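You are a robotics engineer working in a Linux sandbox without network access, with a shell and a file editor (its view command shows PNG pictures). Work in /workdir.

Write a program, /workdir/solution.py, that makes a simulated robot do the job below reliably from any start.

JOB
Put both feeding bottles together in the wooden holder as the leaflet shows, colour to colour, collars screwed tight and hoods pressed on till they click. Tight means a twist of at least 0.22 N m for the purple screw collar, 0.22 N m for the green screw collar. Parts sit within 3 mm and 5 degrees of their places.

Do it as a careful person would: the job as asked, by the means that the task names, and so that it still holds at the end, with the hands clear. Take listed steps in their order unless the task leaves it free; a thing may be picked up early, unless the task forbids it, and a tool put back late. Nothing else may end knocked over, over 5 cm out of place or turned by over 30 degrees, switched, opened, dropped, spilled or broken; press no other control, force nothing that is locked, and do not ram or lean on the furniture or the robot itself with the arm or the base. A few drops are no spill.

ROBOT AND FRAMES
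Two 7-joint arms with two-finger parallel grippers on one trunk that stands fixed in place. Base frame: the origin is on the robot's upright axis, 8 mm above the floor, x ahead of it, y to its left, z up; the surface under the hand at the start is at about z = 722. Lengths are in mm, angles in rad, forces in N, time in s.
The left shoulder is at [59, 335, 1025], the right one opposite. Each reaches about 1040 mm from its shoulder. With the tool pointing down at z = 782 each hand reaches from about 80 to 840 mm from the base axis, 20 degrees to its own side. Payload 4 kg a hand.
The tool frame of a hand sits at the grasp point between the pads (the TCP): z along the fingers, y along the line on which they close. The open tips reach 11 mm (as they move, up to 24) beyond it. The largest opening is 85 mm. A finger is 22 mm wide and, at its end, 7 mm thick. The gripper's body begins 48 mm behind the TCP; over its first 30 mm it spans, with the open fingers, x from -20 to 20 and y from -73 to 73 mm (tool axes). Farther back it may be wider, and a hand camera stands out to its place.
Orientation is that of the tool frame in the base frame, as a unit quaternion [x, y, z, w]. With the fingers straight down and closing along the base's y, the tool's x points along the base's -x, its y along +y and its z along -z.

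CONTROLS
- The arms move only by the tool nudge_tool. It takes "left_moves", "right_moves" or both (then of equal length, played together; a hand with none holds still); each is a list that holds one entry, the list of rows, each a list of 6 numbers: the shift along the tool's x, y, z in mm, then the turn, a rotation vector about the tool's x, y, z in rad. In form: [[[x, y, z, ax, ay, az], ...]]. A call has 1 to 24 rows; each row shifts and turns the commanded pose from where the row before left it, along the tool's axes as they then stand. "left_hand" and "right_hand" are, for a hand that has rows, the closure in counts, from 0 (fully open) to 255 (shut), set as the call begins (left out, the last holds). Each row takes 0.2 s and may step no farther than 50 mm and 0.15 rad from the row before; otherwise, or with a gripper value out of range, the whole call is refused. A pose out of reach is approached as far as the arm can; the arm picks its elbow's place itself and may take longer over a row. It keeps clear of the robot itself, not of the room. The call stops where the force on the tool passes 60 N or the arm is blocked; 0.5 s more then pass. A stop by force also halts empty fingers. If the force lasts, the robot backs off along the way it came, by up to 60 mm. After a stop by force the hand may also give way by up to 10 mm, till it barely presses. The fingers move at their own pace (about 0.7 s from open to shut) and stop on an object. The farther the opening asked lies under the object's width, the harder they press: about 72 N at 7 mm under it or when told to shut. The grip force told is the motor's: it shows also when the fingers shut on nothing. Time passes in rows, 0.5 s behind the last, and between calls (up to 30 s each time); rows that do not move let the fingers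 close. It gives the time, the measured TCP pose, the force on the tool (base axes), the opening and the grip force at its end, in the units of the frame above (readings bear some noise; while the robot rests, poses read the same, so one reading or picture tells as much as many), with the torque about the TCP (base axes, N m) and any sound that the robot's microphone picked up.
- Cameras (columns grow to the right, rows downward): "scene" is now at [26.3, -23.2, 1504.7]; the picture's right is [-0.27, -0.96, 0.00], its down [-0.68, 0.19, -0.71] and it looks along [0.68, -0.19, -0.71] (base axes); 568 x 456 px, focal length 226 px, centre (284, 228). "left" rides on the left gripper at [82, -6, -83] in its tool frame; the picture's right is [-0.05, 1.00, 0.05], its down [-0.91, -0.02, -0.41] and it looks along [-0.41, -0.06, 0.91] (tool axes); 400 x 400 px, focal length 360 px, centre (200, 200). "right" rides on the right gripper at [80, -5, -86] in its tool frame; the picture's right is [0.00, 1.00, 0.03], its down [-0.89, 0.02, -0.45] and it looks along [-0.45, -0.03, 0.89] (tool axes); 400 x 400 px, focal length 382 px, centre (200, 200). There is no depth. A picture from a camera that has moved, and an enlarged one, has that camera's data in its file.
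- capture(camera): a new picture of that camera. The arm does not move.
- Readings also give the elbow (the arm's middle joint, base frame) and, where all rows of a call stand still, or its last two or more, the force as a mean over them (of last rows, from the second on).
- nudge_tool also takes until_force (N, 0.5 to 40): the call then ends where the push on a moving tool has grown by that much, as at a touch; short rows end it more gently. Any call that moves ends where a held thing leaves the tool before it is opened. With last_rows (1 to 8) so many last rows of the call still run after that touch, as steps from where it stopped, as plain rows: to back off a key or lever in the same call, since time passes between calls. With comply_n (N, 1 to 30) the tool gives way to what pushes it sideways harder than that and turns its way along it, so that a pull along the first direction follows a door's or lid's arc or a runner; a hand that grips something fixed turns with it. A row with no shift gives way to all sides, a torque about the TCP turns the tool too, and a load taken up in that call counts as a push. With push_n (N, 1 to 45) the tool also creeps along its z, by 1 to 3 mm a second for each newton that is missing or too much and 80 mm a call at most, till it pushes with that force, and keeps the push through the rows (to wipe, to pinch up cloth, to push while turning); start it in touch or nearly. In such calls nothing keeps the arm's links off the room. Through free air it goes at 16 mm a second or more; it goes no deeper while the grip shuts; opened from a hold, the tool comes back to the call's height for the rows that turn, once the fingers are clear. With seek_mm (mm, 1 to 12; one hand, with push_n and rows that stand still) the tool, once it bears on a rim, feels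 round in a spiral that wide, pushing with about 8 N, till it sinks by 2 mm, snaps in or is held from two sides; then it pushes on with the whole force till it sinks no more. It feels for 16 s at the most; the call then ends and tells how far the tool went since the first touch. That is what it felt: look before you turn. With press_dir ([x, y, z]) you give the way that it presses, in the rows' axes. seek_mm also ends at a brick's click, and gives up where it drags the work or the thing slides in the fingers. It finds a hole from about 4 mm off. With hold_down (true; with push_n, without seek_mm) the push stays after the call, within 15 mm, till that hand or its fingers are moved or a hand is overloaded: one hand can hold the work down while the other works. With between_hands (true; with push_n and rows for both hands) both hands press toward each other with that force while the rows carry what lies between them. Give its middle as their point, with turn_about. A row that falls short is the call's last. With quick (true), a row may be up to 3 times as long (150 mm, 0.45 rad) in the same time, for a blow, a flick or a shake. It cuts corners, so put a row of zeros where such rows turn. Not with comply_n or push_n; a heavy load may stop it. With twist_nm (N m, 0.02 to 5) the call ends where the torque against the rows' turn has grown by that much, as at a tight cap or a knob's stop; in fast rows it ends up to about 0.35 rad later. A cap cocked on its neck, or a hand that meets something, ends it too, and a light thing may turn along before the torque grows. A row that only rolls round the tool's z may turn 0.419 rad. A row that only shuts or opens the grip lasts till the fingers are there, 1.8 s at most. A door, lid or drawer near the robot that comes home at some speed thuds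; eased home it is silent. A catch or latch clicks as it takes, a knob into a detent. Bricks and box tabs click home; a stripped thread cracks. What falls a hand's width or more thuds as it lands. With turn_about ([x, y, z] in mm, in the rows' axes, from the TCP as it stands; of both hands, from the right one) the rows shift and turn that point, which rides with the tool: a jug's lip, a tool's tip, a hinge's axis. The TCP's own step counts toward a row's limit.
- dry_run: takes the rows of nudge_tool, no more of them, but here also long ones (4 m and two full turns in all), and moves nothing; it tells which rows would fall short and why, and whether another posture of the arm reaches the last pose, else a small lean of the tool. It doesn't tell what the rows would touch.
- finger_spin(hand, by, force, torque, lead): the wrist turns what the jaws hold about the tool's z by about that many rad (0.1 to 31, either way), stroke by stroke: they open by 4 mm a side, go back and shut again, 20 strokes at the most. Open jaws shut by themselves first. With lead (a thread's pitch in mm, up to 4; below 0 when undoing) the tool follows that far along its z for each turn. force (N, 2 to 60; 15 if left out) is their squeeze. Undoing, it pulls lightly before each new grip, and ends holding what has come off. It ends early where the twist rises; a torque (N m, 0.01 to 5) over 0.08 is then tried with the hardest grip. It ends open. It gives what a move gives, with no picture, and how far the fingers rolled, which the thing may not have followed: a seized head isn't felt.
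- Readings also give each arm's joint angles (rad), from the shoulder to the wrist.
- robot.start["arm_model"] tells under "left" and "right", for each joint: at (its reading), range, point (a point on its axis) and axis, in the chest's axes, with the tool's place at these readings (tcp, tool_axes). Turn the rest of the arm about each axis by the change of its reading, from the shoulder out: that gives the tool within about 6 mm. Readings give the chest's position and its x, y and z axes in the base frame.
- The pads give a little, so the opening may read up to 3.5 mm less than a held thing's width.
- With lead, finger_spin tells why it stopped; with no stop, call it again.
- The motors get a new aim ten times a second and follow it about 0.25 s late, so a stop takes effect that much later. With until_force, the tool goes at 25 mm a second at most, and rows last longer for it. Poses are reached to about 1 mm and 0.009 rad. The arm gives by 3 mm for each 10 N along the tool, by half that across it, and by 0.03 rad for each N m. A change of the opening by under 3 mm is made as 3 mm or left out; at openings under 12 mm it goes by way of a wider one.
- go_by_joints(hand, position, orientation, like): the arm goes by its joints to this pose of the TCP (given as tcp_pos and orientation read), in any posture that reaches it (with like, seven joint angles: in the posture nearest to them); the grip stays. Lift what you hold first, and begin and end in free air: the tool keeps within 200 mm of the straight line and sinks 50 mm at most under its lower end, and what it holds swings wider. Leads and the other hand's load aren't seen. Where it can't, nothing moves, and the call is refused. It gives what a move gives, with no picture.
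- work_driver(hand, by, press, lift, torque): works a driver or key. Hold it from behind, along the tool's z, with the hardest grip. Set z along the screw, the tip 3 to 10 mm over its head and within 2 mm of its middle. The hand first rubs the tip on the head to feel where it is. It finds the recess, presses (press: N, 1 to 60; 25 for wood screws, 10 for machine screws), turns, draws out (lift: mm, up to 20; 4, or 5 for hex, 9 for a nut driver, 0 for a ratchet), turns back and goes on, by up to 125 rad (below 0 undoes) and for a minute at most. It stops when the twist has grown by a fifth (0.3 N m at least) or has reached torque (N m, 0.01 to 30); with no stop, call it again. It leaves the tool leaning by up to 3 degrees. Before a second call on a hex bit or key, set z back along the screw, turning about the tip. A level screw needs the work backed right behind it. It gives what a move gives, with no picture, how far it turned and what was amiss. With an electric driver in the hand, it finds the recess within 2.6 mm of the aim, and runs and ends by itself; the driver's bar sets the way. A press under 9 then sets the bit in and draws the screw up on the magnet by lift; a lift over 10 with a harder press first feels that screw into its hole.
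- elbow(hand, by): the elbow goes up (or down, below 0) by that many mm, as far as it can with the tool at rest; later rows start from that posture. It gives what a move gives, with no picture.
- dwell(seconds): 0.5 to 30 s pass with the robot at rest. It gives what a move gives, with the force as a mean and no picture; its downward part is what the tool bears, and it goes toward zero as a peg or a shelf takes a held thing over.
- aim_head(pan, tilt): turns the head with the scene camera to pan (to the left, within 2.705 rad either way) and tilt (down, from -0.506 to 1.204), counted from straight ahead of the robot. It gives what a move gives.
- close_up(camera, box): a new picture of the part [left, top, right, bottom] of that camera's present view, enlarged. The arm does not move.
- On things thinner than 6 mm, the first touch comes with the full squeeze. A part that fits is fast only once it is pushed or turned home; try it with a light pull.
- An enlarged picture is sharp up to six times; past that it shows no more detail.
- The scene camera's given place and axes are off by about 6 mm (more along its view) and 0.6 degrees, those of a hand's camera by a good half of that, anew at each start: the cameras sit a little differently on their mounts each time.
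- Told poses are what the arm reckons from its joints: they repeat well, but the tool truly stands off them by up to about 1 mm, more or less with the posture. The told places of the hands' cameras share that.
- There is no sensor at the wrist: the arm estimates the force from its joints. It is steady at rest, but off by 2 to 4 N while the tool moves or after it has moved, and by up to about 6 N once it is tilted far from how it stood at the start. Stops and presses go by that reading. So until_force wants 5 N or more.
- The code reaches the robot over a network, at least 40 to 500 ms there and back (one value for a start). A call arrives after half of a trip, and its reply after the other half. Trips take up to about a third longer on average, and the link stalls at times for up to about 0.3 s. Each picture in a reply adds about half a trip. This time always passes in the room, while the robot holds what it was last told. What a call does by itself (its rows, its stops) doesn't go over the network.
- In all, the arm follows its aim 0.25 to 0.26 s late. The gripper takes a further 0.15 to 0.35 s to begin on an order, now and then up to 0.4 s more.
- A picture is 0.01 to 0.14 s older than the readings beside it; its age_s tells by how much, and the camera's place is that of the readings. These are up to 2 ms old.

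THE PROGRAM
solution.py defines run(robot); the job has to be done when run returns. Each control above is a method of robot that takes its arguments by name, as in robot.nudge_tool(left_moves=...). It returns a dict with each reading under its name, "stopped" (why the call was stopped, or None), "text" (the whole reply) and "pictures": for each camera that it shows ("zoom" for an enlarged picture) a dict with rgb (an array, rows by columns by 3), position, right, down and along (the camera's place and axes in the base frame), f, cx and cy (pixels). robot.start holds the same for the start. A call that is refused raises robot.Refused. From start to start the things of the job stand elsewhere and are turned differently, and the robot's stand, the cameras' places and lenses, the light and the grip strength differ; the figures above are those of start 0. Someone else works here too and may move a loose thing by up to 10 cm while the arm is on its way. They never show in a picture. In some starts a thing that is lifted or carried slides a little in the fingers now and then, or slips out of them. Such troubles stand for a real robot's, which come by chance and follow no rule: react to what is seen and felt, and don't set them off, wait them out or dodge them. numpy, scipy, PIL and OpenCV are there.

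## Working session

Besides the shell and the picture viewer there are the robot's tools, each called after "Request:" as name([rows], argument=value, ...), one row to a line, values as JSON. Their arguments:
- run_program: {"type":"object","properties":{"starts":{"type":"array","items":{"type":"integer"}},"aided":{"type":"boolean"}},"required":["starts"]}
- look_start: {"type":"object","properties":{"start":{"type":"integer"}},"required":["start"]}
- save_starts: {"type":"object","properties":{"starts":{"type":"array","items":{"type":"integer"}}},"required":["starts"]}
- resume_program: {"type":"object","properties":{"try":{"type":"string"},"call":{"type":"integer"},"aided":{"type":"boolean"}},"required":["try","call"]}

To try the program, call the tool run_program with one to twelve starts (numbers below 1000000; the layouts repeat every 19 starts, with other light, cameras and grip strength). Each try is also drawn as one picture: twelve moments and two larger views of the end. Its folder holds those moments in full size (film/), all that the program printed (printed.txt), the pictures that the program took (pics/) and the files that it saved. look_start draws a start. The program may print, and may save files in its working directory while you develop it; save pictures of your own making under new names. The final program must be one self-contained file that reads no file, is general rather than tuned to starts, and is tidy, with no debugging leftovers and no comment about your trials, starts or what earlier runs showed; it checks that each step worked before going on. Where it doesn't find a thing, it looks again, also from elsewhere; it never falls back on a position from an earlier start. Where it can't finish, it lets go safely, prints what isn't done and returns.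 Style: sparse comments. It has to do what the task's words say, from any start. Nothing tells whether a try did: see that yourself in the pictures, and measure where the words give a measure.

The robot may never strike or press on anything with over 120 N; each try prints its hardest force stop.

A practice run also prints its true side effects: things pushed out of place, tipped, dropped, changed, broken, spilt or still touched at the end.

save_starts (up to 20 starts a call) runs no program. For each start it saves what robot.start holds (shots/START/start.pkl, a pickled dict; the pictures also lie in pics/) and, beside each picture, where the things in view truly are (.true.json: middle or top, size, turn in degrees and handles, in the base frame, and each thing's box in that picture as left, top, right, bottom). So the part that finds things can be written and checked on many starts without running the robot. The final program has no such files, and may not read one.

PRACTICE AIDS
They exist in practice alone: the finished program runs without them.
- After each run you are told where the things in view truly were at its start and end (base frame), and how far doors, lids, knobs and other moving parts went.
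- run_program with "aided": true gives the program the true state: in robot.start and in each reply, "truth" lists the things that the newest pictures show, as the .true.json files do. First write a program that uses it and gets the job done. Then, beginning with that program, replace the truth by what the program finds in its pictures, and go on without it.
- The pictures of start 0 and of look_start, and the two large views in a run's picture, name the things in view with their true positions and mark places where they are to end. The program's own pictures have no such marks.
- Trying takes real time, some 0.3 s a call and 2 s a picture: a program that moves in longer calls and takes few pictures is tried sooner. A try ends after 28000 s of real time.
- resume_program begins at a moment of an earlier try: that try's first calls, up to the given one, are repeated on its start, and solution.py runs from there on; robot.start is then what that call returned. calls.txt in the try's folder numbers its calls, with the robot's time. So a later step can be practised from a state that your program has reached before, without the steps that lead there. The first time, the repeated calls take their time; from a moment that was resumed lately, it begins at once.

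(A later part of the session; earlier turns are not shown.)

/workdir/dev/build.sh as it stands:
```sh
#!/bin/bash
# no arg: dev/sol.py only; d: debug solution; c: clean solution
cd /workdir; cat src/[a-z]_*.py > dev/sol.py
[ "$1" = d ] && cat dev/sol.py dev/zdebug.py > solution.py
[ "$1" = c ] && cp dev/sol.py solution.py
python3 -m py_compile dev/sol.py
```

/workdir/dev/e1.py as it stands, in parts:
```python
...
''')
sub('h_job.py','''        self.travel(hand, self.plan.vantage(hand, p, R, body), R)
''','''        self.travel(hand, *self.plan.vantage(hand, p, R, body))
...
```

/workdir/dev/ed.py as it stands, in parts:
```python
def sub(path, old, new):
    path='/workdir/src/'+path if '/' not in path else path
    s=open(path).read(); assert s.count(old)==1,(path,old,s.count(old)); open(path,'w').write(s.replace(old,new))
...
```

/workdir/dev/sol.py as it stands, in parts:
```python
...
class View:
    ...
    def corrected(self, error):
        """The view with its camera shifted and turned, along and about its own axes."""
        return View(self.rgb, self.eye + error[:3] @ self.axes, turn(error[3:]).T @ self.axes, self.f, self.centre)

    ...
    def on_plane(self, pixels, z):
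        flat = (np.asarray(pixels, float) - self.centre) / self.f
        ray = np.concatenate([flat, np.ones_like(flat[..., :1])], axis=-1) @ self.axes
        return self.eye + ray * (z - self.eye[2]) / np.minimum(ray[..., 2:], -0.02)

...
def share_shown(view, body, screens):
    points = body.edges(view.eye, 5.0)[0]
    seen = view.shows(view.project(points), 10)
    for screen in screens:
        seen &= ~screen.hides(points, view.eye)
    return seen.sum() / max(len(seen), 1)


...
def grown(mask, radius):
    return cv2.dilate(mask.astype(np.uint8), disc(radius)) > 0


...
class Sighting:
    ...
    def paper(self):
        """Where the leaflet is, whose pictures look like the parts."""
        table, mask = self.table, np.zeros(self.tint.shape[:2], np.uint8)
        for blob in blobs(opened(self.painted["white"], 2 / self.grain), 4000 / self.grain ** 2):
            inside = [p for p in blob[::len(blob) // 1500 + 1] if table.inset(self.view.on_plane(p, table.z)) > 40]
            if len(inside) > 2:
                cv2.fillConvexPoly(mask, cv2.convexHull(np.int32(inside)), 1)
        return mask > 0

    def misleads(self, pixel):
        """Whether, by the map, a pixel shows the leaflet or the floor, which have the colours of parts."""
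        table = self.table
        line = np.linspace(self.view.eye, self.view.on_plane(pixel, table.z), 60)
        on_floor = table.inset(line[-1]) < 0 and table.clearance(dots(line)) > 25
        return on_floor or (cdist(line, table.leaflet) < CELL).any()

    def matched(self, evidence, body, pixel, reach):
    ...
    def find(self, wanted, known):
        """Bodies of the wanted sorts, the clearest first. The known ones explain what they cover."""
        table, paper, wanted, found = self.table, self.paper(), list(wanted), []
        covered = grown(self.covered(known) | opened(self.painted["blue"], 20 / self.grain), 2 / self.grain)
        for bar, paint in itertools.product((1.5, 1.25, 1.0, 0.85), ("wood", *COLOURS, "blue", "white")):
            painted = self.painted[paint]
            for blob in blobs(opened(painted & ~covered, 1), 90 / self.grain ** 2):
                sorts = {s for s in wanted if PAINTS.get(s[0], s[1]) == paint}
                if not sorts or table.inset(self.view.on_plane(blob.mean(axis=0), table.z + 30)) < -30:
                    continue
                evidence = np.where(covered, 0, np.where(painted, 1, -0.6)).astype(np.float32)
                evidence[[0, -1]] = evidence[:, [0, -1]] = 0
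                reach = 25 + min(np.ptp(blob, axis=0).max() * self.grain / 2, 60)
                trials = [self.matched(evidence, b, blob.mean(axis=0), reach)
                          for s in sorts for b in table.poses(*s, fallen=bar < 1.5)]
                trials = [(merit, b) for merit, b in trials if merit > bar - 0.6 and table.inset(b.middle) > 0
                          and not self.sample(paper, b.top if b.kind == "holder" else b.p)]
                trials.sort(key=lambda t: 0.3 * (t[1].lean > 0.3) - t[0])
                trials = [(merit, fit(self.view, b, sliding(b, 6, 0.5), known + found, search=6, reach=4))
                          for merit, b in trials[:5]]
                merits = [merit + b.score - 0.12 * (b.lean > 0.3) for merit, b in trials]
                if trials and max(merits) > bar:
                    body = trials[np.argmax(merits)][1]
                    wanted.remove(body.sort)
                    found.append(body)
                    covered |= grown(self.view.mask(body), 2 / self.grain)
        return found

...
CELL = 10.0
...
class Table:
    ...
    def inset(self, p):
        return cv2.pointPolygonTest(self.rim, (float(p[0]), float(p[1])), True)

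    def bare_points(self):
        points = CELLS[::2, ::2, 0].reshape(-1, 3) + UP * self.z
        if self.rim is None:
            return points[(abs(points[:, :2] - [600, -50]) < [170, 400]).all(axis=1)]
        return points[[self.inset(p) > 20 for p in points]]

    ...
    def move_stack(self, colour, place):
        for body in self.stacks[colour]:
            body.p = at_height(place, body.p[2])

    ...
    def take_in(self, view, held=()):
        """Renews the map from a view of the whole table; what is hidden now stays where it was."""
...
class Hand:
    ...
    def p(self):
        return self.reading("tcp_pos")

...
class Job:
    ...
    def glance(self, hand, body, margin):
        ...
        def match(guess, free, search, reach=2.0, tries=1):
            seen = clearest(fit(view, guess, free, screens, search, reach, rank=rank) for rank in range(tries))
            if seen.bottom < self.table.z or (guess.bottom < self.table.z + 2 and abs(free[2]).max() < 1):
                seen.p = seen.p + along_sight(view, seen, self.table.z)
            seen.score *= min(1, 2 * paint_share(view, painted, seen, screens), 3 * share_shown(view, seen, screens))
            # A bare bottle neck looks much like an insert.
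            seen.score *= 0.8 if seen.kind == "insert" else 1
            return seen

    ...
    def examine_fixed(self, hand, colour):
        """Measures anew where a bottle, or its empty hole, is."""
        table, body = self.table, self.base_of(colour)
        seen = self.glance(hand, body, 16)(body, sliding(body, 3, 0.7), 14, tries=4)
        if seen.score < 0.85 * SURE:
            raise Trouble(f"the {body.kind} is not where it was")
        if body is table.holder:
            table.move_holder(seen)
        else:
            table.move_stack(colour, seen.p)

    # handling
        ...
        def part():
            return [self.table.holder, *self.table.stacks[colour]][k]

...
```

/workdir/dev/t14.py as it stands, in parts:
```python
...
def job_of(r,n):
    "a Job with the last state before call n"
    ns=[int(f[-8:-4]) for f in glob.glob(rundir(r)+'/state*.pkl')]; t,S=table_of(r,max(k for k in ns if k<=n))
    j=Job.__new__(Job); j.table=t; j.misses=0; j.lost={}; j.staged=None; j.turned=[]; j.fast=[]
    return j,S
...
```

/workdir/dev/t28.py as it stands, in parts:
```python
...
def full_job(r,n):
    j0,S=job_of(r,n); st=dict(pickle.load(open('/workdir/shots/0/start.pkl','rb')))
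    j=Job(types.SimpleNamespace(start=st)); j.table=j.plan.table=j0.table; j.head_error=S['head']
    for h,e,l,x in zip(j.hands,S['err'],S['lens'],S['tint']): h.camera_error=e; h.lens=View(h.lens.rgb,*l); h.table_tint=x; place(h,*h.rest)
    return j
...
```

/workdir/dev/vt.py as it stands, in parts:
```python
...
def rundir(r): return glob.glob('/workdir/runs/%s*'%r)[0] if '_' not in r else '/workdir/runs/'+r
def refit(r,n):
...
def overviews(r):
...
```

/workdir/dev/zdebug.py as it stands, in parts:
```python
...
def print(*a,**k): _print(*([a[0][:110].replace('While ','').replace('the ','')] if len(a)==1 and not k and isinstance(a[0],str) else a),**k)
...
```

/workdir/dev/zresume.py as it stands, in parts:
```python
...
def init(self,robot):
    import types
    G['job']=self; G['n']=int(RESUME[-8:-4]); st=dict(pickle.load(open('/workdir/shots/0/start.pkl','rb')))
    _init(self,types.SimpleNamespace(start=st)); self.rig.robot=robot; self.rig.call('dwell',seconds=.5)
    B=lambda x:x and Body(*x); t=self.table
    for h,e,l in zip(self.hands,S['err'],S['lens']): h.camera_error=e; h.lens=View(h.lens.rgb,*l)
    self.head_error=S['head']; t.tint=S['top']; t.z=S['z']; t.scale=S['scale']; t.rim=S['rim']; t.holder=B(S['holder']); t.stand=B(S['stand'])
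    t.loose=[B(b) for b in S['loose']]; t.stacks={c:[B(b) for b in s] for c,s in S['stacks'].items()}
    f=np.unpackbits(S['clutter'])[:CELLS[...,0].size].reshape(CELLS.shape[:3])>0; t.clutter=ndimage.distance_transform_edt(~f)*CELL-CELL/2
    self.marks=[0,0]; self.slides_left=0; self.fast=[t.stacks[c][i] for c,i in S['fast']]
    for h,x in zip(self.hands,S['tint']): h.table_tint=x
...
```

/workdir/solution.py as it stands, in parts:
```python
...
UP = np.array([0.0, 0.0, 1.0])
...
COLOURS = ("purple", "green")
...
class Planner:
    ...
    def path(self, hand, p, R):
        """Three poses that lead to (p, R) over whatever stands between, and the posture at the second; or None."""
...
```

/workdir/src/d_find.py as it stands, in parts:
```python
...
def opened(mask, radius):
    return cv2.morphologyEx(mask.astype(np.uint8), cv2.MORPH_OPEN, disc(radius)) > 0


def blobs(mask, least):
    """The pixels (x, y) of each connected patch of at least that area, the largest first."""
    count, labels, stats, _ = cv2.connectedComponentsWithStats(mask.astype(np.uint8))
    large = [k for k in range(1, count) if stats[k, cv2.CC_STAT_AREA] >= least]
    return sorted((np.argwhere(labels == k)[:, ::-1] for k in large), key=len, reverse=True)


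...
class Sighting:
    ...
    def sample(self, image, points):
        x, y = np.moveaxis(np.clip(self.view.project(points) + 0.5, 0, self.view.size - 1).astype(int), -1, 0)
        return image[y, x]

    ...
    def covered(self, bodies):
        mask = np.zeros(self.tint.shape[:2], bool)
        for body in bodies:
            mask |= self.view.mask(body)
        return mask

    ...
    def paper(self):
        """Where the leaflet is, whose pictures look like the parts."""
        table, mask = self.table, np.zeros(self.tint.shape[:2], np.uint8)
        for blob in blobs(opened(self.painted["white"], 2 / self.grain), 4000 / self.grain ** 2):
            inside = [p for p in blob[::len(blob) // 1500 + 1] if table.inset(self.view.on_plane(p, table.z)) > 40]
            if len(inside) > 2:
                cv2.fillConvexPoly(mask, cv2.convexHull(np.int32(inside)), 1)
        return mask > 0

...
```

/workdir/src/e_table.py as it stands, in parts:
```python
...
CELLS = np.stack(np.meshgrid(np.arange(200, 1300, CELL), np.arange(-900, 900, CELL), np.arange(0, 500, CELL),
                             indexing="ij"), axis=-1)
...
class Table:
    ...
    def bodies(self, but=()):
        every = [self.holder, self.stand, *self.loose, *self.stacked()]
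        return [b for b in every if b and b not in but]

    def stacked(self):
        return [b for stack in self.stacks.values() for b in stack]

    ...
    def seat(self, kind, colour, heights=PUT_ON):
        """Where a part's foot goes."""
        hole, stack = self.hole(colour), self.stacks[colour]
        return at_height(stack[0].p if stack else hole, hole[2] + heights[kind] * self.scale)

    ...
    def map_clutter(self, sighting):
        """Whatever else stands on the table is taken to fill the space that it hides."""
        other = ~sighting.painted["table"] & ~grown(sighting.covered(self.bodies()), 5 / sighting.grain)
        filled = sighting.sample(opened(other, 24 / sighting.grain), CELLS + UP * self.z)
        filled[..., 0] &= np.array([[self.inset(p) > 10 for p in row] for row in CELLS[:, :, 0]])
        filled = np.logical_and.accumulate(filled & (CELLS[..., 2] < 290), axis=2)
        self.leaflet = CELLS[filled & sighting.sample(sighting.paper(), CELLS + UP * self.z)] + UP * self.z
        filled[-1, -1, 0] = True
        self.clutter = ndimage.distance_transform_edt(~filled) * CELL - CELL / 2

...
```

View /workdir/dev/m.png

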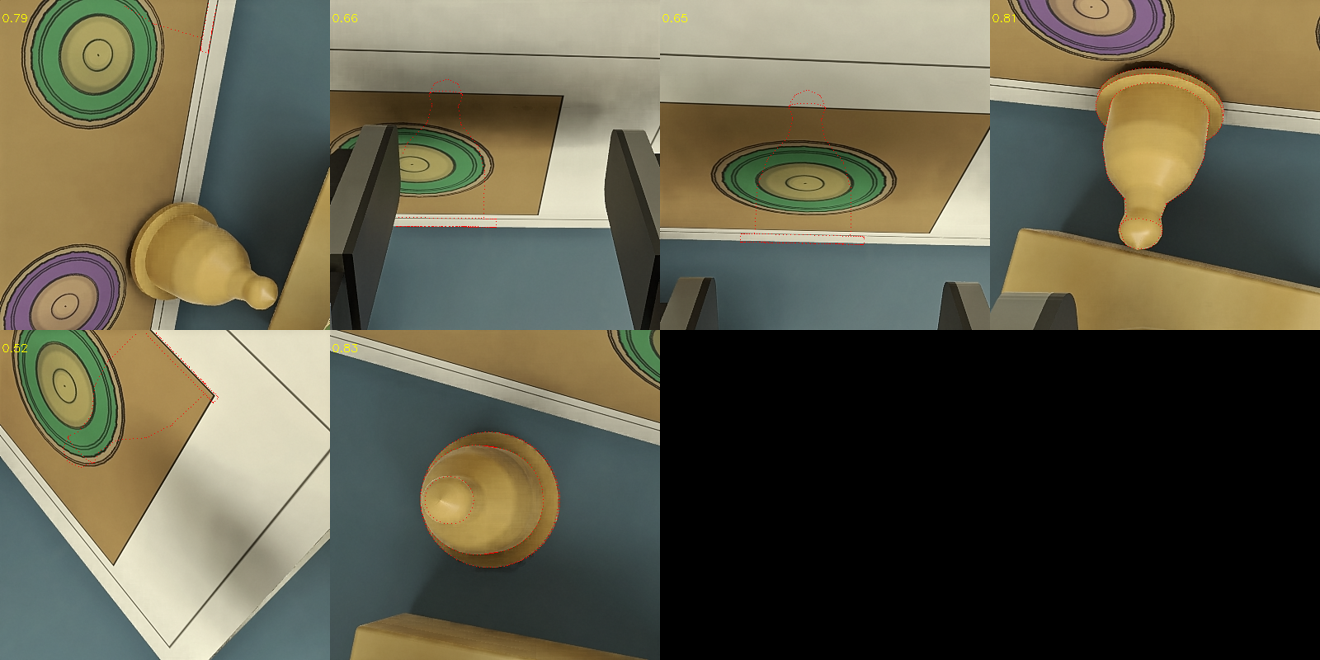

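```bash
cd /workdir/dev; cat > /tmp/e.py <<'E'
from ed import *
sub('d_find.py','''            inside = [p for p in blob[::len(blob) // 1500 + 1] if table.inset(self.view.on_plane(p, table.z)) > 40]
''','''            inside = blob[::3][[table.inset(p) > 40 for p in self.view.on_plane(blob[::3], table.z)]]
''')
sub('d_find.py','''table, paper, wanted, found = self.table, self.paper(), list(wanted), []''','''table, paper, wanted, found = self.table, grown(self.paper(), 5 / self.grain), list(wanted), []''')
sub('d_find.py','''        return on_floor or (cdist(line, table.leaflet) < CELL).any()
''','''        return on_floor or table.in_leaflet(line)
''')
sub('e_table.py','''    def bare_points(self):''','''    def in_leaflet(self, points):
        return (cdist(points, self.leaflet) < CELL).any()

    def bare_points(self):''')
sub('h_job.py','''3 * share_shown(view, seen, screens))
''','''3 * share_shown(view, seen, screens))
            seen.score *= not self.table.in_leaflet([seen.middle])
''')
sub('h_job.py','''            table.move_stack(colour, seen.p)
            part.p[2]''','''            table.move_stack(colour, seen.top if part.kind == "tube" else seen.p)
            part.p[2]''')
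E
PYTHONPATH=. python3 /tmp/e.py && ./build.sh; grep -n -A14 'def glance' sol.py
sed -i 's/t.clutter=ndimage.distance_transform_edt(~f)\*CELL-CELL\/2/t.clutter=ndimage.distance_transform_edt(~f)*CELL-CELL\/2; t.leaflet=np.zeros((0,3))/' vt.py zresume.py
cat > t58.py <<'E'
from t28 import *
O=overviews('066_start433')
j=full_job('066_start433',335); t=j.table; t0=time.time(); t.take_in(O[4].corrected(j.head_error)); print(time.time()-t0, t.leaflet[:,0].min())
for n in (356,360,363,389,471,488):
    v,g,b,sc=refit('066_start433',n); print(n,b.middle,t.in_leaflet([b.middle]),cdist([b.middle],t.leaflet).min())
E
python3 t58.py; head -30 t23.py; head -30 t24.py
```

```text
1684:    def glance(self, hand, body, margin):
1685-        """Takes a close-up of a body. Gives a function that fits a guess to it, by outline and by colour."""
1686-        view, screens = hand.look(body, margin), self.screens(hand, body)
1687-        painted = paints(tints(view.rgb) - hand.table_tint, self.table.tint, hue_only=True)
1688-
1689-        def match(guess, free, search, reach=2.0, tries=1):
1690-            seen = clearest(fit(view, guess, free, screens, search, reach, rank=rank) for rank in range(tries))
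1691-            if seen.bottom < self.table.z or (guess.bottom < self.table.z + 2 and abs(free[2]).max() < 1):
1692-                seen.p = seen.p + along_sight(view, seen, self.table.z)
1693-            seen.score *= min(1, 2 * paint_share(view, painted, seen, screens), 3 * share_shown(view, seen, screens))
1694-            seen.score *= not self.table.in_leaflet([seen.middle])
1695-            # A bare bottle neck looks much like an insert.
1696-            seen.score *= 0.8 if seen.kind == "insert" else 1
1697-            return seen
1698-
2.6073436737060547 830.0
356 [ 851.28 -305.45  756.7 ] True 6.251290713901296
360 [ 852.27 -286.93  750.87] False 13.37755952243628
363 [ 851.74 -280.09  745.29] False 20.16384908630543
389 [ 808.28 -213.51  760.16] False 39.562081598142484
471 [ 863.73 -282.82  743.58] False 17.60564955053616
488 [ 822.61 -203.7   756.23] False 22.432028576350557
from t14 import *
from collections import defaultdict
sets=[]
for n in range(19,27):
    D=data(n); T=D['scene']['truth']; s=T[0]['size'][0]/190; v=mosaic(D)
    v=v.cropped(v.project(np.array([720,-60,730.])),np.array([720,330])); sets.append((n,v,s))
for r in('026_start2','026_start3','026_start4','026_start5','033_start1','033_start6','033_start7'):
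    j,S=job_of(r,40); sets.append((r,overviews(r)[0],j.table.scale))
out=[]
for n,v,s in sets:
    t=Table(); t.scale=s; t.take_in(v)
    out.append((n,(v.rgb,v.eye,v.axes,v.f,v.centre),s,t.rim,[(x.kind,x.p,x.scale,x.R,x.colour) for x in t.bodies()]))
pickle.dump(out,open('surveys.pkl','wb'))
from vt import *
from collections import defaultdict
A=defaultdict(list); W=defaultdict(list)
for n,v,s,rim,B in pickle.load(open('surveys.pkl','rb')):
    v=View(*v); t=Table(); t.rim=rim; B=[Body(*b) for b in B]
    tint=tints(v.rgb); P=t.bare_points(); x,y=np.clip(v.project(P)+.5,0,v.size-1).astype(int).T; sm=tint[y,x]; tab=np.median(sm,axis=0); d=sm-tab
    sel=(d[:,2]>.2)&(d[:,1]>-.42); w=np.median(d[sel],axis=0); print(n,sel.sum(),w,tab)
    for b in B:
        m=v.mask(b,True); m=cv2.erode(m.astype(np.uint8),disc(1))>0
        A[b.kind+(b.colour or '')].append(np.median(tint[m],axis=0)-tab); W[b.kind+(b.colour or '')].append(w)
        if b.kind=='bottle':
            m2=(cv2.erode(v.mask(b).astype(np.uint8),disc(2))>0)&~grown(m,3); A['glass'].append(np.median(tint[m2],axis=0)-tab); W['glass'].append(w)
for k,a in A.items():
    a=np.array(a); w=np.array(W[k]); sl=[np.polyfit(w[:,i],a[:,i],1)[0] for i in range(3)]
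    print('%13s'%k,a.mean(0),'sd',a.std(0),'rel',(a-w).mean(0),'sd',(a-w).std(0),'slope',np.array(sl))
```

```bash
cd /workdir/dev; cat > /tmp/e.py <<'E'
from ed import *
sub('d_find.py','''        for blob in blobs(opened(self.painted["white"], 2 / self.grain), 4000 / self.grain ** 2):
''','''        white = self.painted["white"] & ~self.covered(table.stacked())
        for blob in blobs(opened(white, 2 / self.grain), 4000 / self.grain ** 2):
''')
sub('e_table.py','''        other = ~sighting.painted["table"] & ~grown(sighting.covered(self.bodies()), 5 / sighting.grain)
''','''        paper = sighting.paper()
        other = ~sighting.painted["table"] & (paper | ~grown(sighting.covered(self.bodies()), 5 / sighting.grain))
''')
sub('e_table.py','''sighting.sample(sighting.paper(), CELLS''','''sighting.sample(paper, CELLS''')
E
PYTHONPATH=. python3 /tmp/e.py && ./build.sh; python3 t58.py
cat > t59.py <<'E'
from t28 import *
import importlib.util,re
from multiprocessing import Pool
spec=importlib.util.spec_from_file_location('old','/workdir/runs/066_start422/solution.py' if os.path.exists('/workdir/runs/066_start422/solution.py') else 'solution_052.py')
import solution_052 as old
def f(r):
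    try:
        O=overviews(r); ns=sorted(int(x[-8:-4]) for x in glob.glob(rundir(r)+'/state*.pkl')); out=r
        for v,n in((O[0],ns[1]),(O[-1],ns[-1])):
            j=full_job(r,n); t=j.table; c0=t.clutter; L0=len(t.loose); t.loose=[]; t.take_in(v.corrected(j.head_error))
            if n==ns[1]: first=(t.clutter<0)
            near=min(cdist([b.middle for b in t.bodies()]+[t.seat('hood',c)+UP*27 for c in COLOURS],t.leaflet).min(),999) if len(t.leaflet) else -1
            out+=' | loose %d>%d cells %d>%d leaf %d near %.0f'%(L0,len(t.loose),(c0<0).sum(),(t.clutter<0).sum(),len(t.leaflet),near)
        return out
    except Exception as e: return r+' '+repr(e)
for o in Pool(3).map(f,[d.split('/')[-1] for d in sorted(glob.glob('../runs/06[16]*'))]): print(o)
E
time python3 t59.py
```

```text
2.5344579219818115 830.0
356 [ 851.28 -305.45  756.7 ] True 6.251290713901296
360 [ 852.27 -286.93  750.87] True 4.195626374741311
363 [ 851.74 -280.09  745.29] True 3.1864942615872245
389 [ 808.28 -213.51  760.16] False 32.01041757215886
471 [ 863.73 -282.82  743.58] True 4.773659822795773
488 [ 822.61 -203.7   756.23] False 18.141726932986156
061_start410 | loose 12>12 cells 34611>34611 leaf 8325 near 123 | loose 0>0 cells 34910>34749 leaf 8292 near 220
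061_start411 | loose 12>12 cells 41956>41956 leaf 11816 near 112 | loose 0>0 cells 41956>41771 leaf 11695 near 143
061_start412 | loose 12>12 cells 40758>40758 leaf 11267 near 96 | loose 0>0 cells 38939>40378 leaf 11040 near 128
061_start413 | loose 12>12 cells 34530>35317 leaf 8071 near 107 | loose 0>0 cells 34530>35374 leaf 8071 near 238
061_start414 | loose 12>12 cells 41243>41526 leaf 10981 near 93 | loose 0>0 cells 41243>38974 leaf 9759 near 103
061_start415 | loose 12>12 cells 46436>46336 leaf 13145 near 92 | loose 0>0 cells 46436>46382 leaf 12982 near 187
061_start416 | loose 12>12 cells 38881>38811 leaf 10198 near 89 | loose 0>0 cells 38871>38860 leaf 10206 near 185
061_start417 | loose 12>12 cells 35086>35550 leaf 7990 near 73 | loose 3>3 cells 35086>35645 leaf 8040 near 270
061_start418 | loose 12>12 cells 38052>38474 leaf 9941 near 124 | loose 0>0 cells 38465>38443 leaf 9965 near 188
061_start419 | loose 12>12 cells 41854>41854 leaf 10161 near 84 | loose 0>0 cells 41516>41912 leaf 10046 near 168
061_start420 | loose 12>12 cells 32414>32414 leaf 7664 near 134 | loose 0>0 cells 32351>32454 leaf 7666 near 117
061_start421 | loose 12>12 cells 35039>35038 leaf 8543 near 70 | loose 0>0 cells 34938>34859 leaf 8515 near 133
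066_start422 | loose 12>12 cells 37035>37035 leaf 8842 near 84 | loose 4>4 cells 37035>36973 leaf 8821 near 144
066_start423 | loose 12>12 cells 46752>46723 leaf 17338 near 103 | loose 0>0 cells 46266>46721 leaf 17290 near 140
066_start424 | loose 12>12 cells 37614>37614 leaf 10345 near 135 | loose 0>0 cells 37697>37563 leaf 10288 near 219
066_start425 | loose 12>12 cells 29688>30294 leaf 6115 near 90 | loose 0>0 cells 29053>29701 leaf 5920 near 205
066_start426 | loose 12>12 cells 48668>48667 leaf 14165 near 101 | loose 0>0 cells 47670>48656 leaf 14117 near 101
066_start427 | loose 12>12 cells 49292>49292 leaf 18373 near 57 | loose 0>0 cells 47885>49101 leaf 18182 near 96
066_start428 | loose 11>11 cells 37509>37509 leaf 9279 near 78 | loose 0>0 cells 37490>37482 leaf 9281 near 186
066_start429 | loose 12>12 cells 33515>33515 leaf 8184 near 115 | loose 0>0 cells 33515>33525 leaf 8165 near 222
066_start430 | loose 12>12 cells 41314>41314 leaf 11658 near 113 | loose 0>0 cells 40688>41277 leaf 11628 near 134
066_start431 | loose 12>12 cells 40758>40758 leaf 11338 near 93 | loose 0>0 cells 40575>40308 leaf 11136 near 129
066_start432 | loose 12>12 cells 35655>36440 leaf 8237 near 107 | loose 0>0 cells 35655>36343 leaf 8192 near 238
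066_start433 | loose 12>12 cells 42422>42683 leaf 10919 near 93 | loose 4>4 cells 40196>36797 leaf 7808 near 112
real	1m4.175s
user	2m0.718s
sys	0m4.772s
```

```bash
cd /workdir; dev/build.sh d
```

```text
(no output)
```

Request:
run_program(starts=[434,435,436,437,438,439,440,441,442,443,444,445])

```text
start 434: the program ran to its end; ended at 1363 s after 671 calls; force stops 0; side effects: none; picture: runs/068_start434/film.png
truly, at the start (base frame, mm): bottle holder middle [664.0, -116.0, 752.0], turned -77.0 degrees; purple feeding bottle middle [540.0, -469.0, 795.0], turned -5.0 degrees; vent insert middle [524.0, -137.0, 744.0], turned 151.0 degrees; vent tube middle [772.0, 335.0, 790.0], turned -46.0 degrees; latex teat middle [692.0, 93.0, 757.0], turned 142.0 degrees; green feeding bottle middle [931.0, 261.0, 795.0], turned -14.0 degrees; vent insert middle [545.0, -274.0, 744.0], turned 160.0 degrees; vent tube middle [765.0, 285.0, 790.0], turned -14.0 degrees; latex teat middle [643.0, -257.0, 757.0], turned -175.0 degrees; purple screw collar middle [770.0, 132.0, 743.0], turned -123.0 degrees; purple bottle hood middle [755.0, -335.0, 761.0], turned 32.0 degrees; green screw collar middle [712.0, -439.0, 743.0], turned -167.0 degrees; green bottle hood middle [629.0, 200.0, 761.0], turned 98.0 degrees; tube stand middle [769.0, 310.0, 752.0], turned -98.0 degrees
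truly, at the end (base frame, mm): bottle holder middle [663.0, -115.0, 752.0], turned -77.0 degrees; purple feeding bottle middle [652.0, -66.0, 805.0], turned 53.0 degrees; vent tube middle [653.0, -66.0, 839.0], turned -79.0 degrees; latex teat middle [653.0, -66.0, 892.0], turned 124.0 degrees; green feeding bottle middle [675.0, -165.0, 805.0], turned 50.0 degrees; vent tube middle [676.0, -165.0, 839.0], turned -63.0 degrees; purple screw collar middle [652.0, -66.0, 864.0], turned -164.0 degrees; purple bottle hood middle [652.0, -66.0, 894.0], turned 60.0 degrees; green screw collar middle [675.0, -165.0, 864.0], turned 165.0 degrees; green bottle hood middle [675.0, -165.0, 894.0], turned 53.0 degrees
placing green bottle: left hand was stopped on its way: stopped (left hand): held thing left
placing teat of green bottle: teat did not come up with hand
placing green collar: right hand was stopped on its way
Both bottles are put together.
real 1866 cpu 124

start 435: the program ran to its end; ended at 1162 s after 626 calls; force stops 0; side effects: none; picture: runs/068_start435/film.png
truly, at the start (base frame, mm): bottle holder middle [681.0, -406.0, 754.0], turned 111.0 degrees; purple feeding bottle middle [807.0, -468.0, 795.0], turned 156.0 degrees; vent insert middle [594.0, 188.0, 746.0], turned -97.0 degrees; vent tube middle [663.0, 118.0, 790.0], turned 113.0 degrees; latex teat middle [500.0, -205.0, 758.0], turned 38.0 degrees; green feeding bottle middle [808.0, 85.0, 795.0], turned 50.0 degrees; vent insert middle [676.0, -89.0, 746.0], turned -50.0 degrees; vent tube middle [674.0, 71.0, 790.0], turned 71.0 degrees; latex teat middle [550.0, 106.0, 758.0], turned -114.0 degrees; purple screw collar middle [539.0, -445.0, 745.0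], turned 161.0 degrees; purple bottle hood middle [604.0, 46.0, 762.0], turned -165.0 degrees; green screw collar middle [659.0, -174.0, 745.0], turned -48.0 degrees; green bottle hood middle [589.0, -551.0, 762.0], turned -108.0 degrees; tube stand middle [668.0, 94.0, 754.0], turned -78.0 degrees
truly, at the end (base frame, mm): bottle holder middle [652.0, -375.0, 754.0], turned 85.0 degrees; purple feeding bottle middle [657.0, -326.0, 805.0], turned 169.0 degrees; vent tube middle [657.0, -326.0, 837.0], turned 51.0 degrees; latex teat middle [649.0, -424.0, 888.0], turned 9.0 degrees; green feeding bottle middle [648.0, -424.0, 805.0], turned -40.0 degrees; vent insert middle [649.0, -424.0, 866.0], turned -79.0 degrees; vent tube middle [649.0, -424.0, 837.0], turned 40.0 degrees; latex teat middle [656.0, -326.0, 888.0], turned -112.0 degrees; purple screw collar middle [657.0, -326.0, 862.0], turned 135.0 degrees; purple bottle hood middle [657.0, -326.0, 890.0], turned -178.0 degrees; green screw collar middle [649.0, -424.0, 862.0], turned -135.0 degrees; green bottle hood middle [649.0, -424.0, 890.0], turned -90.0 degrees
placing purple hood: hood is not where it was seen
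Both bottles are put together.
real 1924 cpu 133

start 436: the program ran to its end; ended at 1165 s after 614 calls; force stops 0; side effects: none; picture: runs/068_start436/film.png
truly, at the start (base frame, mm): bottle holder middle [618.0, 16.0, 751.0], turned 167.0 degrees; purple feeding bottle middle [620.0, -179.0, 796.0], turned -78.0 degrees; vent insert middle [856.0, -96.0, 743.0], turned -163.0 degrees; vent tube middle [745.0, 359.0, 791.0], turned 53.0 degrees; latex teat middle [585.0, 311.0, 756.0], turned -159.0 degrees; green feeding bottle middle [792.0, -7.0, 796.0], turned -16.0 degrees; vent insert middle [585.0, 216.0, 743.0], turned 156.0 degrees; vent tube middle [714.0, 316.0, 791.0], turned 167.0 degrees; latex teat middle [769.0, 113.0, 756.0], turned 0.0 degrees; purple screw collar middle [752.0, -207.0, 742.0], turned -175.0 degrees; purple bottle hood middle [654.0, -101.0, 760.0], turned -59.0 degrees; green screw collar middle [758.0, 469.0, 742.0], turned -179.0 degrees; green bottle hood middle [706.0, 527.0, 760.0], turned -94.0 degrees; tube stand middle [729.0, 338.0, 751.0], turned -126.0 degrees
truly, at the end (base frame, mm): bottle holder middle [618.0, 16.0, 751.0], turned 168.0 degrees; purple feeding bottle middle [567.0, 27.0, 807.0], turned -65.0 degrees; vent tube middle [567.0, 27.0, 841.0], turned 14.0 degrees; latex teat middle [567.0, 27.0, 897.0], turned 168.0 degrees; green feeding bottle middle [670.0, 5.0, 807.0], turned -21.0 degrees; vent insert middle [567.0, 26.0, 873.0], turned 138.0 degrees; vent tube middle [669.0, 6.0, 841.0], turned 126.0 degrees; latex teat middle [670.0, 5.0, 897.0], turned -25.0 degrees; purple bottle hood middle [567.0, 27.0, 899.0], turned -61.0 degrees; green screw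 collar middle [670.0, 5.0, 868.0], turned 35.0 degrees; green bottle hood middle [670.0, 5.0, 899.0], turned -137.0 degrees
Both bottles are put together.
real 1897 cpu 76

start 437: the program ran to its end; ended at 968 s after 564 calls; force stops 0; side effects: none; picture: runs/068_start437/film.png
truly, at the start (base frame, mm): bottle holder middle [661.0, -291.0, 740.0], turned -108.0 degrees; purple feeding bottle middle [708.0, -120.0, 781.0], turned -160.0 degrees; vent insert middle [692.0, -547.0, 732.0], turned -44.0 degrees; vent tube middle [711.0, 200.0, 776.0], turned -41.0 degrees; latex teat middle [582.0, -2.0, 745.0], turned -78.0 degrees; green feeding bottle middle [604.0, 222.0, 781.0], turned -10.0 degrees; vent insert middle [531.0, -200.0, 732.0], turned 100.0 degrees; vent tube middle [703.0, 153.0, 776.0], turned 67.0 degrees; latex teat middle [690.0, -6.0, 745.0], turned -16.0 degrees; purple screw collar middle [535.0, 230.0, 732.0], turned -81.0 degrees; purple bottle hood middle [526.0, -506.0, 748.0], turned 28.0 degrees; green screw collar middle [581.0, 115.0, 732.0], turned 89.0 degrees; green bottle hood middle [493.0, 96.0, 748.0], turned -167.0 degrees; tube stand middle [707.0, 177.0, 740.0], turned -99.0 degrees
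truly, at the end (base frame, mm): bottle holder middle [661.0, -290.0, 740.0], turned -107.0 degrees; purple feeding bottle middle [675.0, -244.0, 791.0], turned -178.0 degrees; vent tube middle [675.0, -244.0, 823.0], turned -47.0 degrees; latex teat middle [675.0, -244.0, 874.0], turned -57.0 degrees; green feeding bottle middle [647.0, -336.0, 791.0], turned -58.0 degrees; vent tube middle [647.0, -337.0, 823.0], turned 47.0 degrees; latex teat middle [647.0, -337.0, 874.0], turned -57.0 degrees; purple screw collar middle [675.0, -244.0, 847.0], turned 123.0 degrees; purple bottle hood middle [675.0, -244.0, 876.0], turned 59.0 degrees; green screw collar middle [647.0, -336.0, 847.0], turned -82.0 degrees; green bottle hood middle [647.0, -336.0, 876.0], turned 155.0 degrees
Both bottles are put together.
real 1680 cpu 86

start 438: the program ran to its end; ended at 1059 s after 620 calls; force stops 0; side effects: none; picture: runs/068_start438/film.png
truly, at the start (base frame, mm): bottle holder middle [652.0, -223.0, 741.0], turned 103.0 degrees; purple feeding bottle middle [846.0, -485.0, 782.0], turned -159.0 degrees; vent insert middle [539.0, 9.0, 734.0], turned -45.0 degrees; vent tube middle [783.0, 205.0, 777.0], turned -17.0 degrees; latex teat middle [747.0, -266.0, 746.0], turned -39.0 degrees; green feeding bottle middle [636.0, 215.0, 782.0], turned 92.0 degrees; vent insert middle [542.0, -391.0, 734.0], turned 79.0 degrees; vent tube middle [758.0, 165.0, 777.0], turned 129.0 degrees; latex teat middle [498.0, 281.0, 746.0], turned 151.0 degrees; purple screw collar middle [475.0, 73.0, 733.0], turned -77.0 degrees; purple bottle hood middle [656.0, 0.0, 750.0], turned -172.0 degrees; green screw collar middle [462.0, -345.0, 733.0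], turned -68.0 degrees; green bottle hood middle [605.0, 347.0, 750.0], turned 25.0 degrees; tube stand middle [771.0, 185.0, 741.0], turned -122.0 degrees
truly, at the end (base frame, mm): bottle holder middle [652.0, -223.0, 741.0], turned 103.0 degrees; purple feeding bottle middle [641.0, -177.0, 792.0], turned -175.0 degrees; vent insert middle [641.0, -177.0, 851.0], turned -54.0 degrees; vent tube middle [641.0, -177.0, 823.0], turned -47.0 degrees; green feeding bottle middle [663.0, -270.0, 792.0], turned 44.0 degrees; vent tube middle [663.0, -269.0, 823.0], turned 30.0 degrees; latex teat middle [641.0, -177.0, 873.0], turned 101.0 degrees; purple screw collar middle [641.0, -177.0, 847.0], turned -39.0 degrees; purple bottle hood middle [641.0, -177.0, 875.0], turned 174.0 degrees; green screw collar middle [663.0, -270.0, 847.0], turned -2.0 degrees; green bottle hood middle [663.0, -270.0, 875.0], turned -34.0 degrees
placing insert of green bottle: insert is not where it was seen
Both bottles are put together.
real 1665 cpu 102

start 439: the program ran to its end; ended at 1093 s after 642 calls; force stops 0; side effects: none; picture: runs/068_start439/film.png
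truly, at the start (base frame, mm): bottle holder middle [701.0, -307.0, 751.0], turned 97.0 degrees; purple feeding bottle middle [500.0, 247.0, 791.0], turned -92.0 degrees; vent insert middle [783.0, 171.0, 743.0], turned 25.0 degrees; vent tube middle [708.0, 346.0, 786.0], turned 176.0 degrees; latex teat middle [537.0, -115.0, 755.0], turned 6.0 degrees; green feeding bottle middle [583.0, -537.0, 791.0], turned 170.0 degrees; vent insert middle [510.0, -38.0, 743.0], turned -46.0 degrees; vent tube middle [707.0, 300.0, 786.0], turned -128.0 degrees; latex teat middle [631.0, -78.0, 755.0], turned -176.0 degrees; purple screw collar middle [628.0, 14.0, 743.0], turned 172.0 degrees; purple bottle hood middle [566.0, 258.0, 759.0], turned 109.0 degrees; green screw collar middle [466.0, -257.0, 743.0], turned -172.0 degrees; green bottle hood middle [676.0, 204.0, 759.0], turned -51.0 degrees; tube stand middle [707.0, 323.0, 751.0], turned -92.0 degrees
truly, at the end (base frame, mm): bottle holder middle [696.0, -306.0, 751.0], turned 71.0 degrees; purple feeding bottle middle [712.0, -262.0, 800.0], turned -155.0 degrees; vent insert middle [712.0, -262.0, 859.0], turned -35.0 degrees; vent tube middle [712.0, -262.0, 831.0], turned 176.0 degrees; green feeding bottle middle [682.0, -350.0, 800.0], turned -162.0 degrees; vent insert middle [681.0, -350.0, 859.0], turned -77.0 degrees; vent tube middle [681.0, -350.0, 831.0], turned -169.0 degrees; latex teat middle [712.0, -262.0, 880.0], turned 153.0 degrees; purple screw collar middle [712.0, -262.0, 854.0], turned 89.0 degrees; purple bottle hood middle [712.0, -262.0, 882.0], turned 64.0 degrees; green screw collar middle [682.0, -350.0, 854.0], turned 121.0 degrees; green bottle hood middle [682.0, -350.0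, 882.0], turned -97.0 degrees
Both bottles are put together.
real 1859 cpu 110

start 440: the program ran to its end; ended at 1191 s after 629 calls; force stops 0; side effects: none; picture: runs/068_start440/film.png
truly, at the start (base frame, mm): bottle holder middle [540.0, -209.0, 749.0], turned -89.0 degrees; purple feeding bottle middle [439.0, -144.0, 795.0], turned 158.0 degrees; vent insert middle [392.0, -377.0, 740.0], turned -158.0 degrees; vent tube middle [770.0, 190.0, 790.0], turned -157.0 degrees; latex teat middle [693.0, -280.0, 754.0], turned -55.0 degrees; green feeding bottle middle [388.0, -501.0, 795.0], turned -64.0 degrees; vent insert middle [384.0, -299.0, 740.0], turned 84.0 degrees; vent tube middle [795.0, 142.0, 790.0], turned 108.0 degrees; latex teat middle [647.0, -508.0, 754.0], turned 162.0 degrees; purple screw collar middle [558.0, 230.0, 740.0], turned -94.0 degrees; purple bottle hood middle [476.0, 56.0, 758.0], turned -102.0 degrees; green screw collar middle [703.0, -98.0, 740.0], turned 72.0 degrees; green bottle hood middle [636.0, 43.0, 758.0], turned -101.0 degrees; tube stand middle [783.0, 166.0, 749.0], turned -63.0 degrees
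truly, at the end (base frame, mm): bottle holder middle [540.0, -209.0, 749.0], turned -89.0 degrees; purple feeding bottle middle [539.0, -156.0, 806.0], turned 144.0 degrees; vent tube middle [540.0, -157.0, 841.0], turned -177.0 degrees; green feeding bottle middle [541.0, -264.0, 806.0], turned -22.0 degrees; vent tube middle [541.0, -264.0, 841.0], turned 81.0 degrees; purple screw collar middle [539.0, -156.0, 868.0], turned 64.0 degrees; purple bottle hood middle [539.0, -156.0, 900.0], turned -130.0 degrees; green screw collar middle [541.0, -264.0, 868.0], turned -35.0 degrees; green bottle hood middle [541.0, -264.0, 900.0], turned -60.0 degrees
placing teat of green bottle: right hand was stopped on its way: stopped (right hand): h
placing purple collar: left hand was stopped on its way: stopped (left hand): held thing lef
placing green hood: hood did not come up with hand
Both bottles are put together.
real 1772 cpu 110

start 441: the program ran to its end; ended at 1188 s after 664 calls; force stops 0; side effects: none; picture: runs/068_start441/film.png
truly, at the start (base frame, mm): bottle holder middle [688.0, -16.0, 756.0], turned 12.0 degrees; purple feeding bottle middle [550.0, 350.0, 797.0], turned 112.0 degrees; vent insert middle [776.0, 202.0, 748.0], turned 18.0 degrees; vent tube middle [668.0, 181.0, 792.0], turned -78.0 degrees; latex teat middle [715.0, 343.0, 760.0], turned 41.0 degrees; green feeding bottle middle [619.0, -260.0, 797.0], turned 9.0 degrees; vent insert middle [669.0, -153.0, 748.0], turned 37.0 degrees; vent tube middle [703.0, 147.0, 792.0], turned -9.0 degrees; latex teat middle [576.0, 250.0, 760.0], turned -83.0 degrees; purple screw collar middle [639.0, -371.0, 747.0], turned -122.0 degrees; purple bottle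 hood middle [515.0, -193.0, 764.0], turned 128.0 degrees; green screw collar middle [488.0, 103.0, 747.0], turned -151.0 degrees; green bottle hood middle [721.0, -267.0, 764.0], turned -157.0 degrees; tube stand middle [685.0, 164.0, 756.0], turned -44.0 degrees
truly, at the end (base frame, mm): bottle holder middle [686.0, -14.0, 756.0], turned 11.0 degrees; purple feeding bottle middle [734.0, -5.0, 807.0], turned 39.0 degrees; vent insert middle [734.0, -5.0, 868.0], turned 69.0 degrees; vent tube middle [734.0, -5.0, 839.0], turned -54.0 degrees; green feeding bottle middle [638.0, -24.0, 807.0], turned 39.0 degrees; vent insert middle [639.0, -23.0, 868.0], turned 11.0 degrees; vent tube middle [639.0, -23.0, 839.0], turned -72.0 degrees; latex teat middle [638.0, -23.0, 891.0], turned -143.0 degrees; purple bottle hood middle [734.0, -5.0, 893.0], turned 144.0 degrees; green screw collar middle [638.0, -24.0, 864.0], turned 144.0 degrees; green bottle hood middle [638.0, -24.0, 893.0], turned -128.0 degrees
placing insert of purple bottle: insert is not where it was seen
Both bottles are put together.
real 2004 cpu 109

start 442: the program ran to its end; ended at 969 s after 557 calls; force stops 0; side effects: none; picture: runs/068_start442/film.png
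truly, at the start (base frame, mm): bottle holder middle [577.0, -165.0, 755.0], turned -96.0 degrees; purple feeding bottle middle [826.0, 186.0, 795.0], turned 74.0 degrees; vent insert middle [541.0, 45.0, 747.0], turned -25.0 degrees; vent tube middle [713.0, 236.0, 791.0], turned 14.0 degrees; latex teat middle [511.0, 92.0, 760.0], turned -84.0 degrees; green feeding bottle middle [436.0, -475.0, 795.0], turned -138.0 degrees; vent insert middle [451.0, -297.0, 747.0], turned 121.0 degrees; vent tube middle [725.0, 191.0, 791.0], turned 168.0 degrees; latex teat middle [608.0, -297.0, 760.0], turned 142.0 degrees; purple screw collar middle [578.0, 255.0, 747.0], turned -128.0 degrees; purple bottle hood middle [724.0, 75.0, 763.0], turned 81.0 degrees; green screw collar middle [448.0, -129.0, 747.0], turned 115.0 degrees; green bottle hood middle [533.0, -429.0, 763.0], turned -18.0 degrees; tube stand middle [719.0, 213.0, 755.0], turned -76.0 degrees; leaflet middle [829.0, -216.0, 867.0], turned -79.0 degrees
truly, at the end (base frame, mm): bottle holder middle [577.0, -165.0, 755.0], turned -96.0 degrees; purple feeding bottle middle [582.0, -117.0, 805.0], turned 39.0 degrees; vent insert middle [583.0, -118.0, 864.0], turned 20.0 degrees; vent tube middle [583.0, -117.0, 836.0], turned 92.0 degrees; latex teat middle [582.0, -117.0, 886.0], turned -13.0 degrees; green feeding bottle middle [573.0, -212.0, 805.0], turned -96.0 degrees; vent tube middle [573.0, -211.0, 836.0], turned -24.0 degrees; purple screw collar middle [582.0, -117.0, 860.0], turned -162.0 degrees; purple bottle hood middle [582.0, -117.0, 887.0], turned 48.0 degrees; green bottle hood middle [573.0, -212.0, 887.0], turned 5.0 degrees
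Both bottles are put together.
real 1672 cpu 90

start 443: the program ran to its end; ended at 1010 s after 575 calls; force stops 0; side effects: none; picture: runs/068_start443/film.png
truly, at the start (base frame, mm): bottle holder middle [605.0, -58.0, 740.0], turned -171.0 degrees; purple feeding bottle middle [504.0, 461.0, 784.0], turned -8.0 degrees; vent insert middle [463.0, 113.0, 732.0], turned 160.0 degrees; vent tube middle [629.0, 451.0, 779.0], turned -43.0 degrees; latex teat middle [616.0, 135.0, 745.0], turned 94.0 degrees; green feeding bottle middle [569.0, -303.0, 784.0], turned 152.0 degrees; vent insert middle [653.0, -181.0, 732.0], turned -28.0 degrees; vent tube middle [628.0, 399.0, 779.0], turned 32.0 degrees; latex teat middle [718.0, -238.0, 745.0], turned 155.0 degrees; purple screw collar middle [491.0, 260.0, 731.0], turned -28.0 degrees; purple bottle hood middle [619.0, 267.0, 749.0], turned -35.0 degrees; green screw collar middle [635.0, -316.0, 731.0], turned -73.0 degrees; green bottle hood middle [686.0, 263.0, 749.0], turned 60.0 degrees; tube stand middle [629.0, 425.0, 740.0], turned -91.0 degrees
truly, at the end (base frame, mm): bottle holder middle [606.0, -57.0, 740.0], turned -171.0 degrees; purple feeding bottle middle [657.0, -48.0, 795.0], turned -60.0 degrees; vent insert middle [658.0, -48.0, 860.0], turned 137.0 degrees; vent tube middle [658.0, -48.0, 829.0], turned -126.0 degrees; latex teat middle [657.0, -48.0, 884.0], turned 64.0 degrees; green feeding bottle middle [555.0, -65.0, 795.0], turned -179.0 degrees; vent tube middle [556.0, -64.0, 829.0], turned -15.0 degrees; purple screw collar middle [657.0, -48.0, 855.0], turned 64.0 degrees; purple bottle hood middle [657.0, -48.0, 886.0], turned -66.0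 degrees; green screw collar middle [555.0, -65.0, 855.0], turned 74.0 degrees; green bottle hood middle [555.0, -65.0, 886.0], turned 61.0 degrees; tube stand middle [629.0, 425.0, 740.0], turned -91.0 degrees
placing green hood: hood is not where it was seen
Both bottles are put together.
real 1494 cpu 115

start 444: the program ran to its end; ended at 1300 s after 740 calls; force stops 0; side effects: none; picture: runs/068_start444/film.png
truly, at the start (base frame, mm): bottle holder middle [710.0, -30.0, 748.0], turned 74.0 degrees; purple feeding bottle middle [620.0, -275.0, 792.0], turned -118.0 degrees; vent insert middle [652.0, -529.0, 739.0], turned 89.0 degrees; vent tube middle [703.0, 216.0, 787.0], turned 163.0 degrees; latex teat middle [538.0, -273.0, 753.0], turned -83.0 degrees; green feeding bottle middle [874.0, 154.0, 792.0], turned -2.0 degrees; vent insert middle [525.0, -404.0, 739.0], turned -24.0 degrees; vent tube middle [699.0, 163.0, 787.0], turned 150.0 degrees; latex teat middle [482.0, -206.0, 753.0], turned -178.0 degrees; purple screw collar middle [790.0, -219.0, 739.0], turned -127.0 degrees; purple bottle hood middle [623.0, 65.0, 757.0], turned -27.0 degrees; green screw collar middle [530.0, 162.0, 739.0], turned 133.0 degrees; green bottle hood middle [486.0, -522.0, 757.0], turned -72.0 degrees; tube stand middle [700.0, 190.0, 748.0], turned -95.0 degrees
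truly, at the end (base frame, mm): bottle holder middle [708.0, -27.0, 748.0], turned 76.0 degrees; purple feeding bottle middle [722.0, 24.0, 803.0], turned -79.0 degrees; vent tube middle [723.0, 24.0, 838.0], turned 156.0 degrees; green feeding bottle middle [695.0, -77.0, 803.0], turned -2.0 degrees; vent tube middle [695.0, -76.0, 837.0], turned 117.0 degrees; purple screw collar middle [722.0, 24.0, 864.0], turned 93.0 degrees; purple bottle hood middle [727.0, 23.0, 899.0], turned -13.0 degrees; green screw collar middle [695.0, -77.0, 864.0], turned -63.0 degrees; green bottle hood middle [695.0, -77.0, 895.0], turned -122.0 degrees
placing teat of purple bottle: left hand was stopped on its way: stopped (left hand): he
fastening green collar: right hand has no clear way
placing green hood: hood is not where it was seen
placing green hood: right hand was stopped on its way
Both bottles are put together.
real 2071 cpu 133

start 445: the program ran to its end; ended at 1105 s after 652 calls; force stops 0; side effects: none; picture: runs/068_start445/film.png
truly, at the start (base frame, mm): bottle holder middle [632.0, -6.0, 747.0], turned 167.0 degrees; purple feeding bottle middle [555.0, 95.0, 787.0], turned 70.0 degrees; vent insert middle [578.0, 287.0, 739.0], turned -62.0 degrees; vent tube middle [689.0, 383.0, 782.0], turned 2.0 degrees; latex teat middle [871.0, -347.0, 751.0], turned 46.0 degrees; green feeding bottle middle [645.0, 142.0, 787.0], turned 67.0 degrees; vent insert middle [612.0, -296.0, 739.0], turned -1.0 degrees; vent tube middle [691.0, 336.0, 782.0], turned -28.0 degrees; latex teat middle [475.0, 71.0, 751.0], turned 131.0 degrees; purple screw collar middle [537.0, 359.0, 739.0], turned 53.0 degrees; purple bottle hood middle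 [932.0, -222.0, 755.0], turned -163.0 degrees; green screw collar middle [485.0, -190.0, 739.0], turned 168.0 degrees; green bottle hood middle [679.0, 266.0, 755.0], turned 137.0 degrees; tube stand middle [690.0, 359.0, 747.0], turned -88.0 degrees
truly, at the end (base frame, mm): bottle holder middle [632.0, -6.0, 747.0], turned 167.0 degrees; purple feeding bottle middle [586.0, 4.0, 796.0], turned 67.0 degrees; vent insert middle [586.0, 4.0, 855.0], turned -89.0 degrees; vent tube middle [587.0, 4.0, 827.0], turned -59.0 degrees; green feeding bottle middle [677.0, -16.0, 796.0], turned 48.0 degrees; vent tube middle [677.0, -17.0, 827.0], turned -128.0 degrees; purple screw collar middle [586.0, 4.0, 851.0], turned -136.0 degrees; purple bottle hood middle [586.0, 4.0, 878.0], turned -116.0 degrees; green screw collar middle [677.0, -16.0, 851.0], turned 65.0 degrees; green bottle hood middle [677.0, -16.0, 878.0], turned 167.0 degrees
placing purple collar: left hand was stopped on its way: stopped (left hand): held thing lef
fastening purple collar: left hand has no clear way
Both bottles are put together.
real 1874 cpu 108
```

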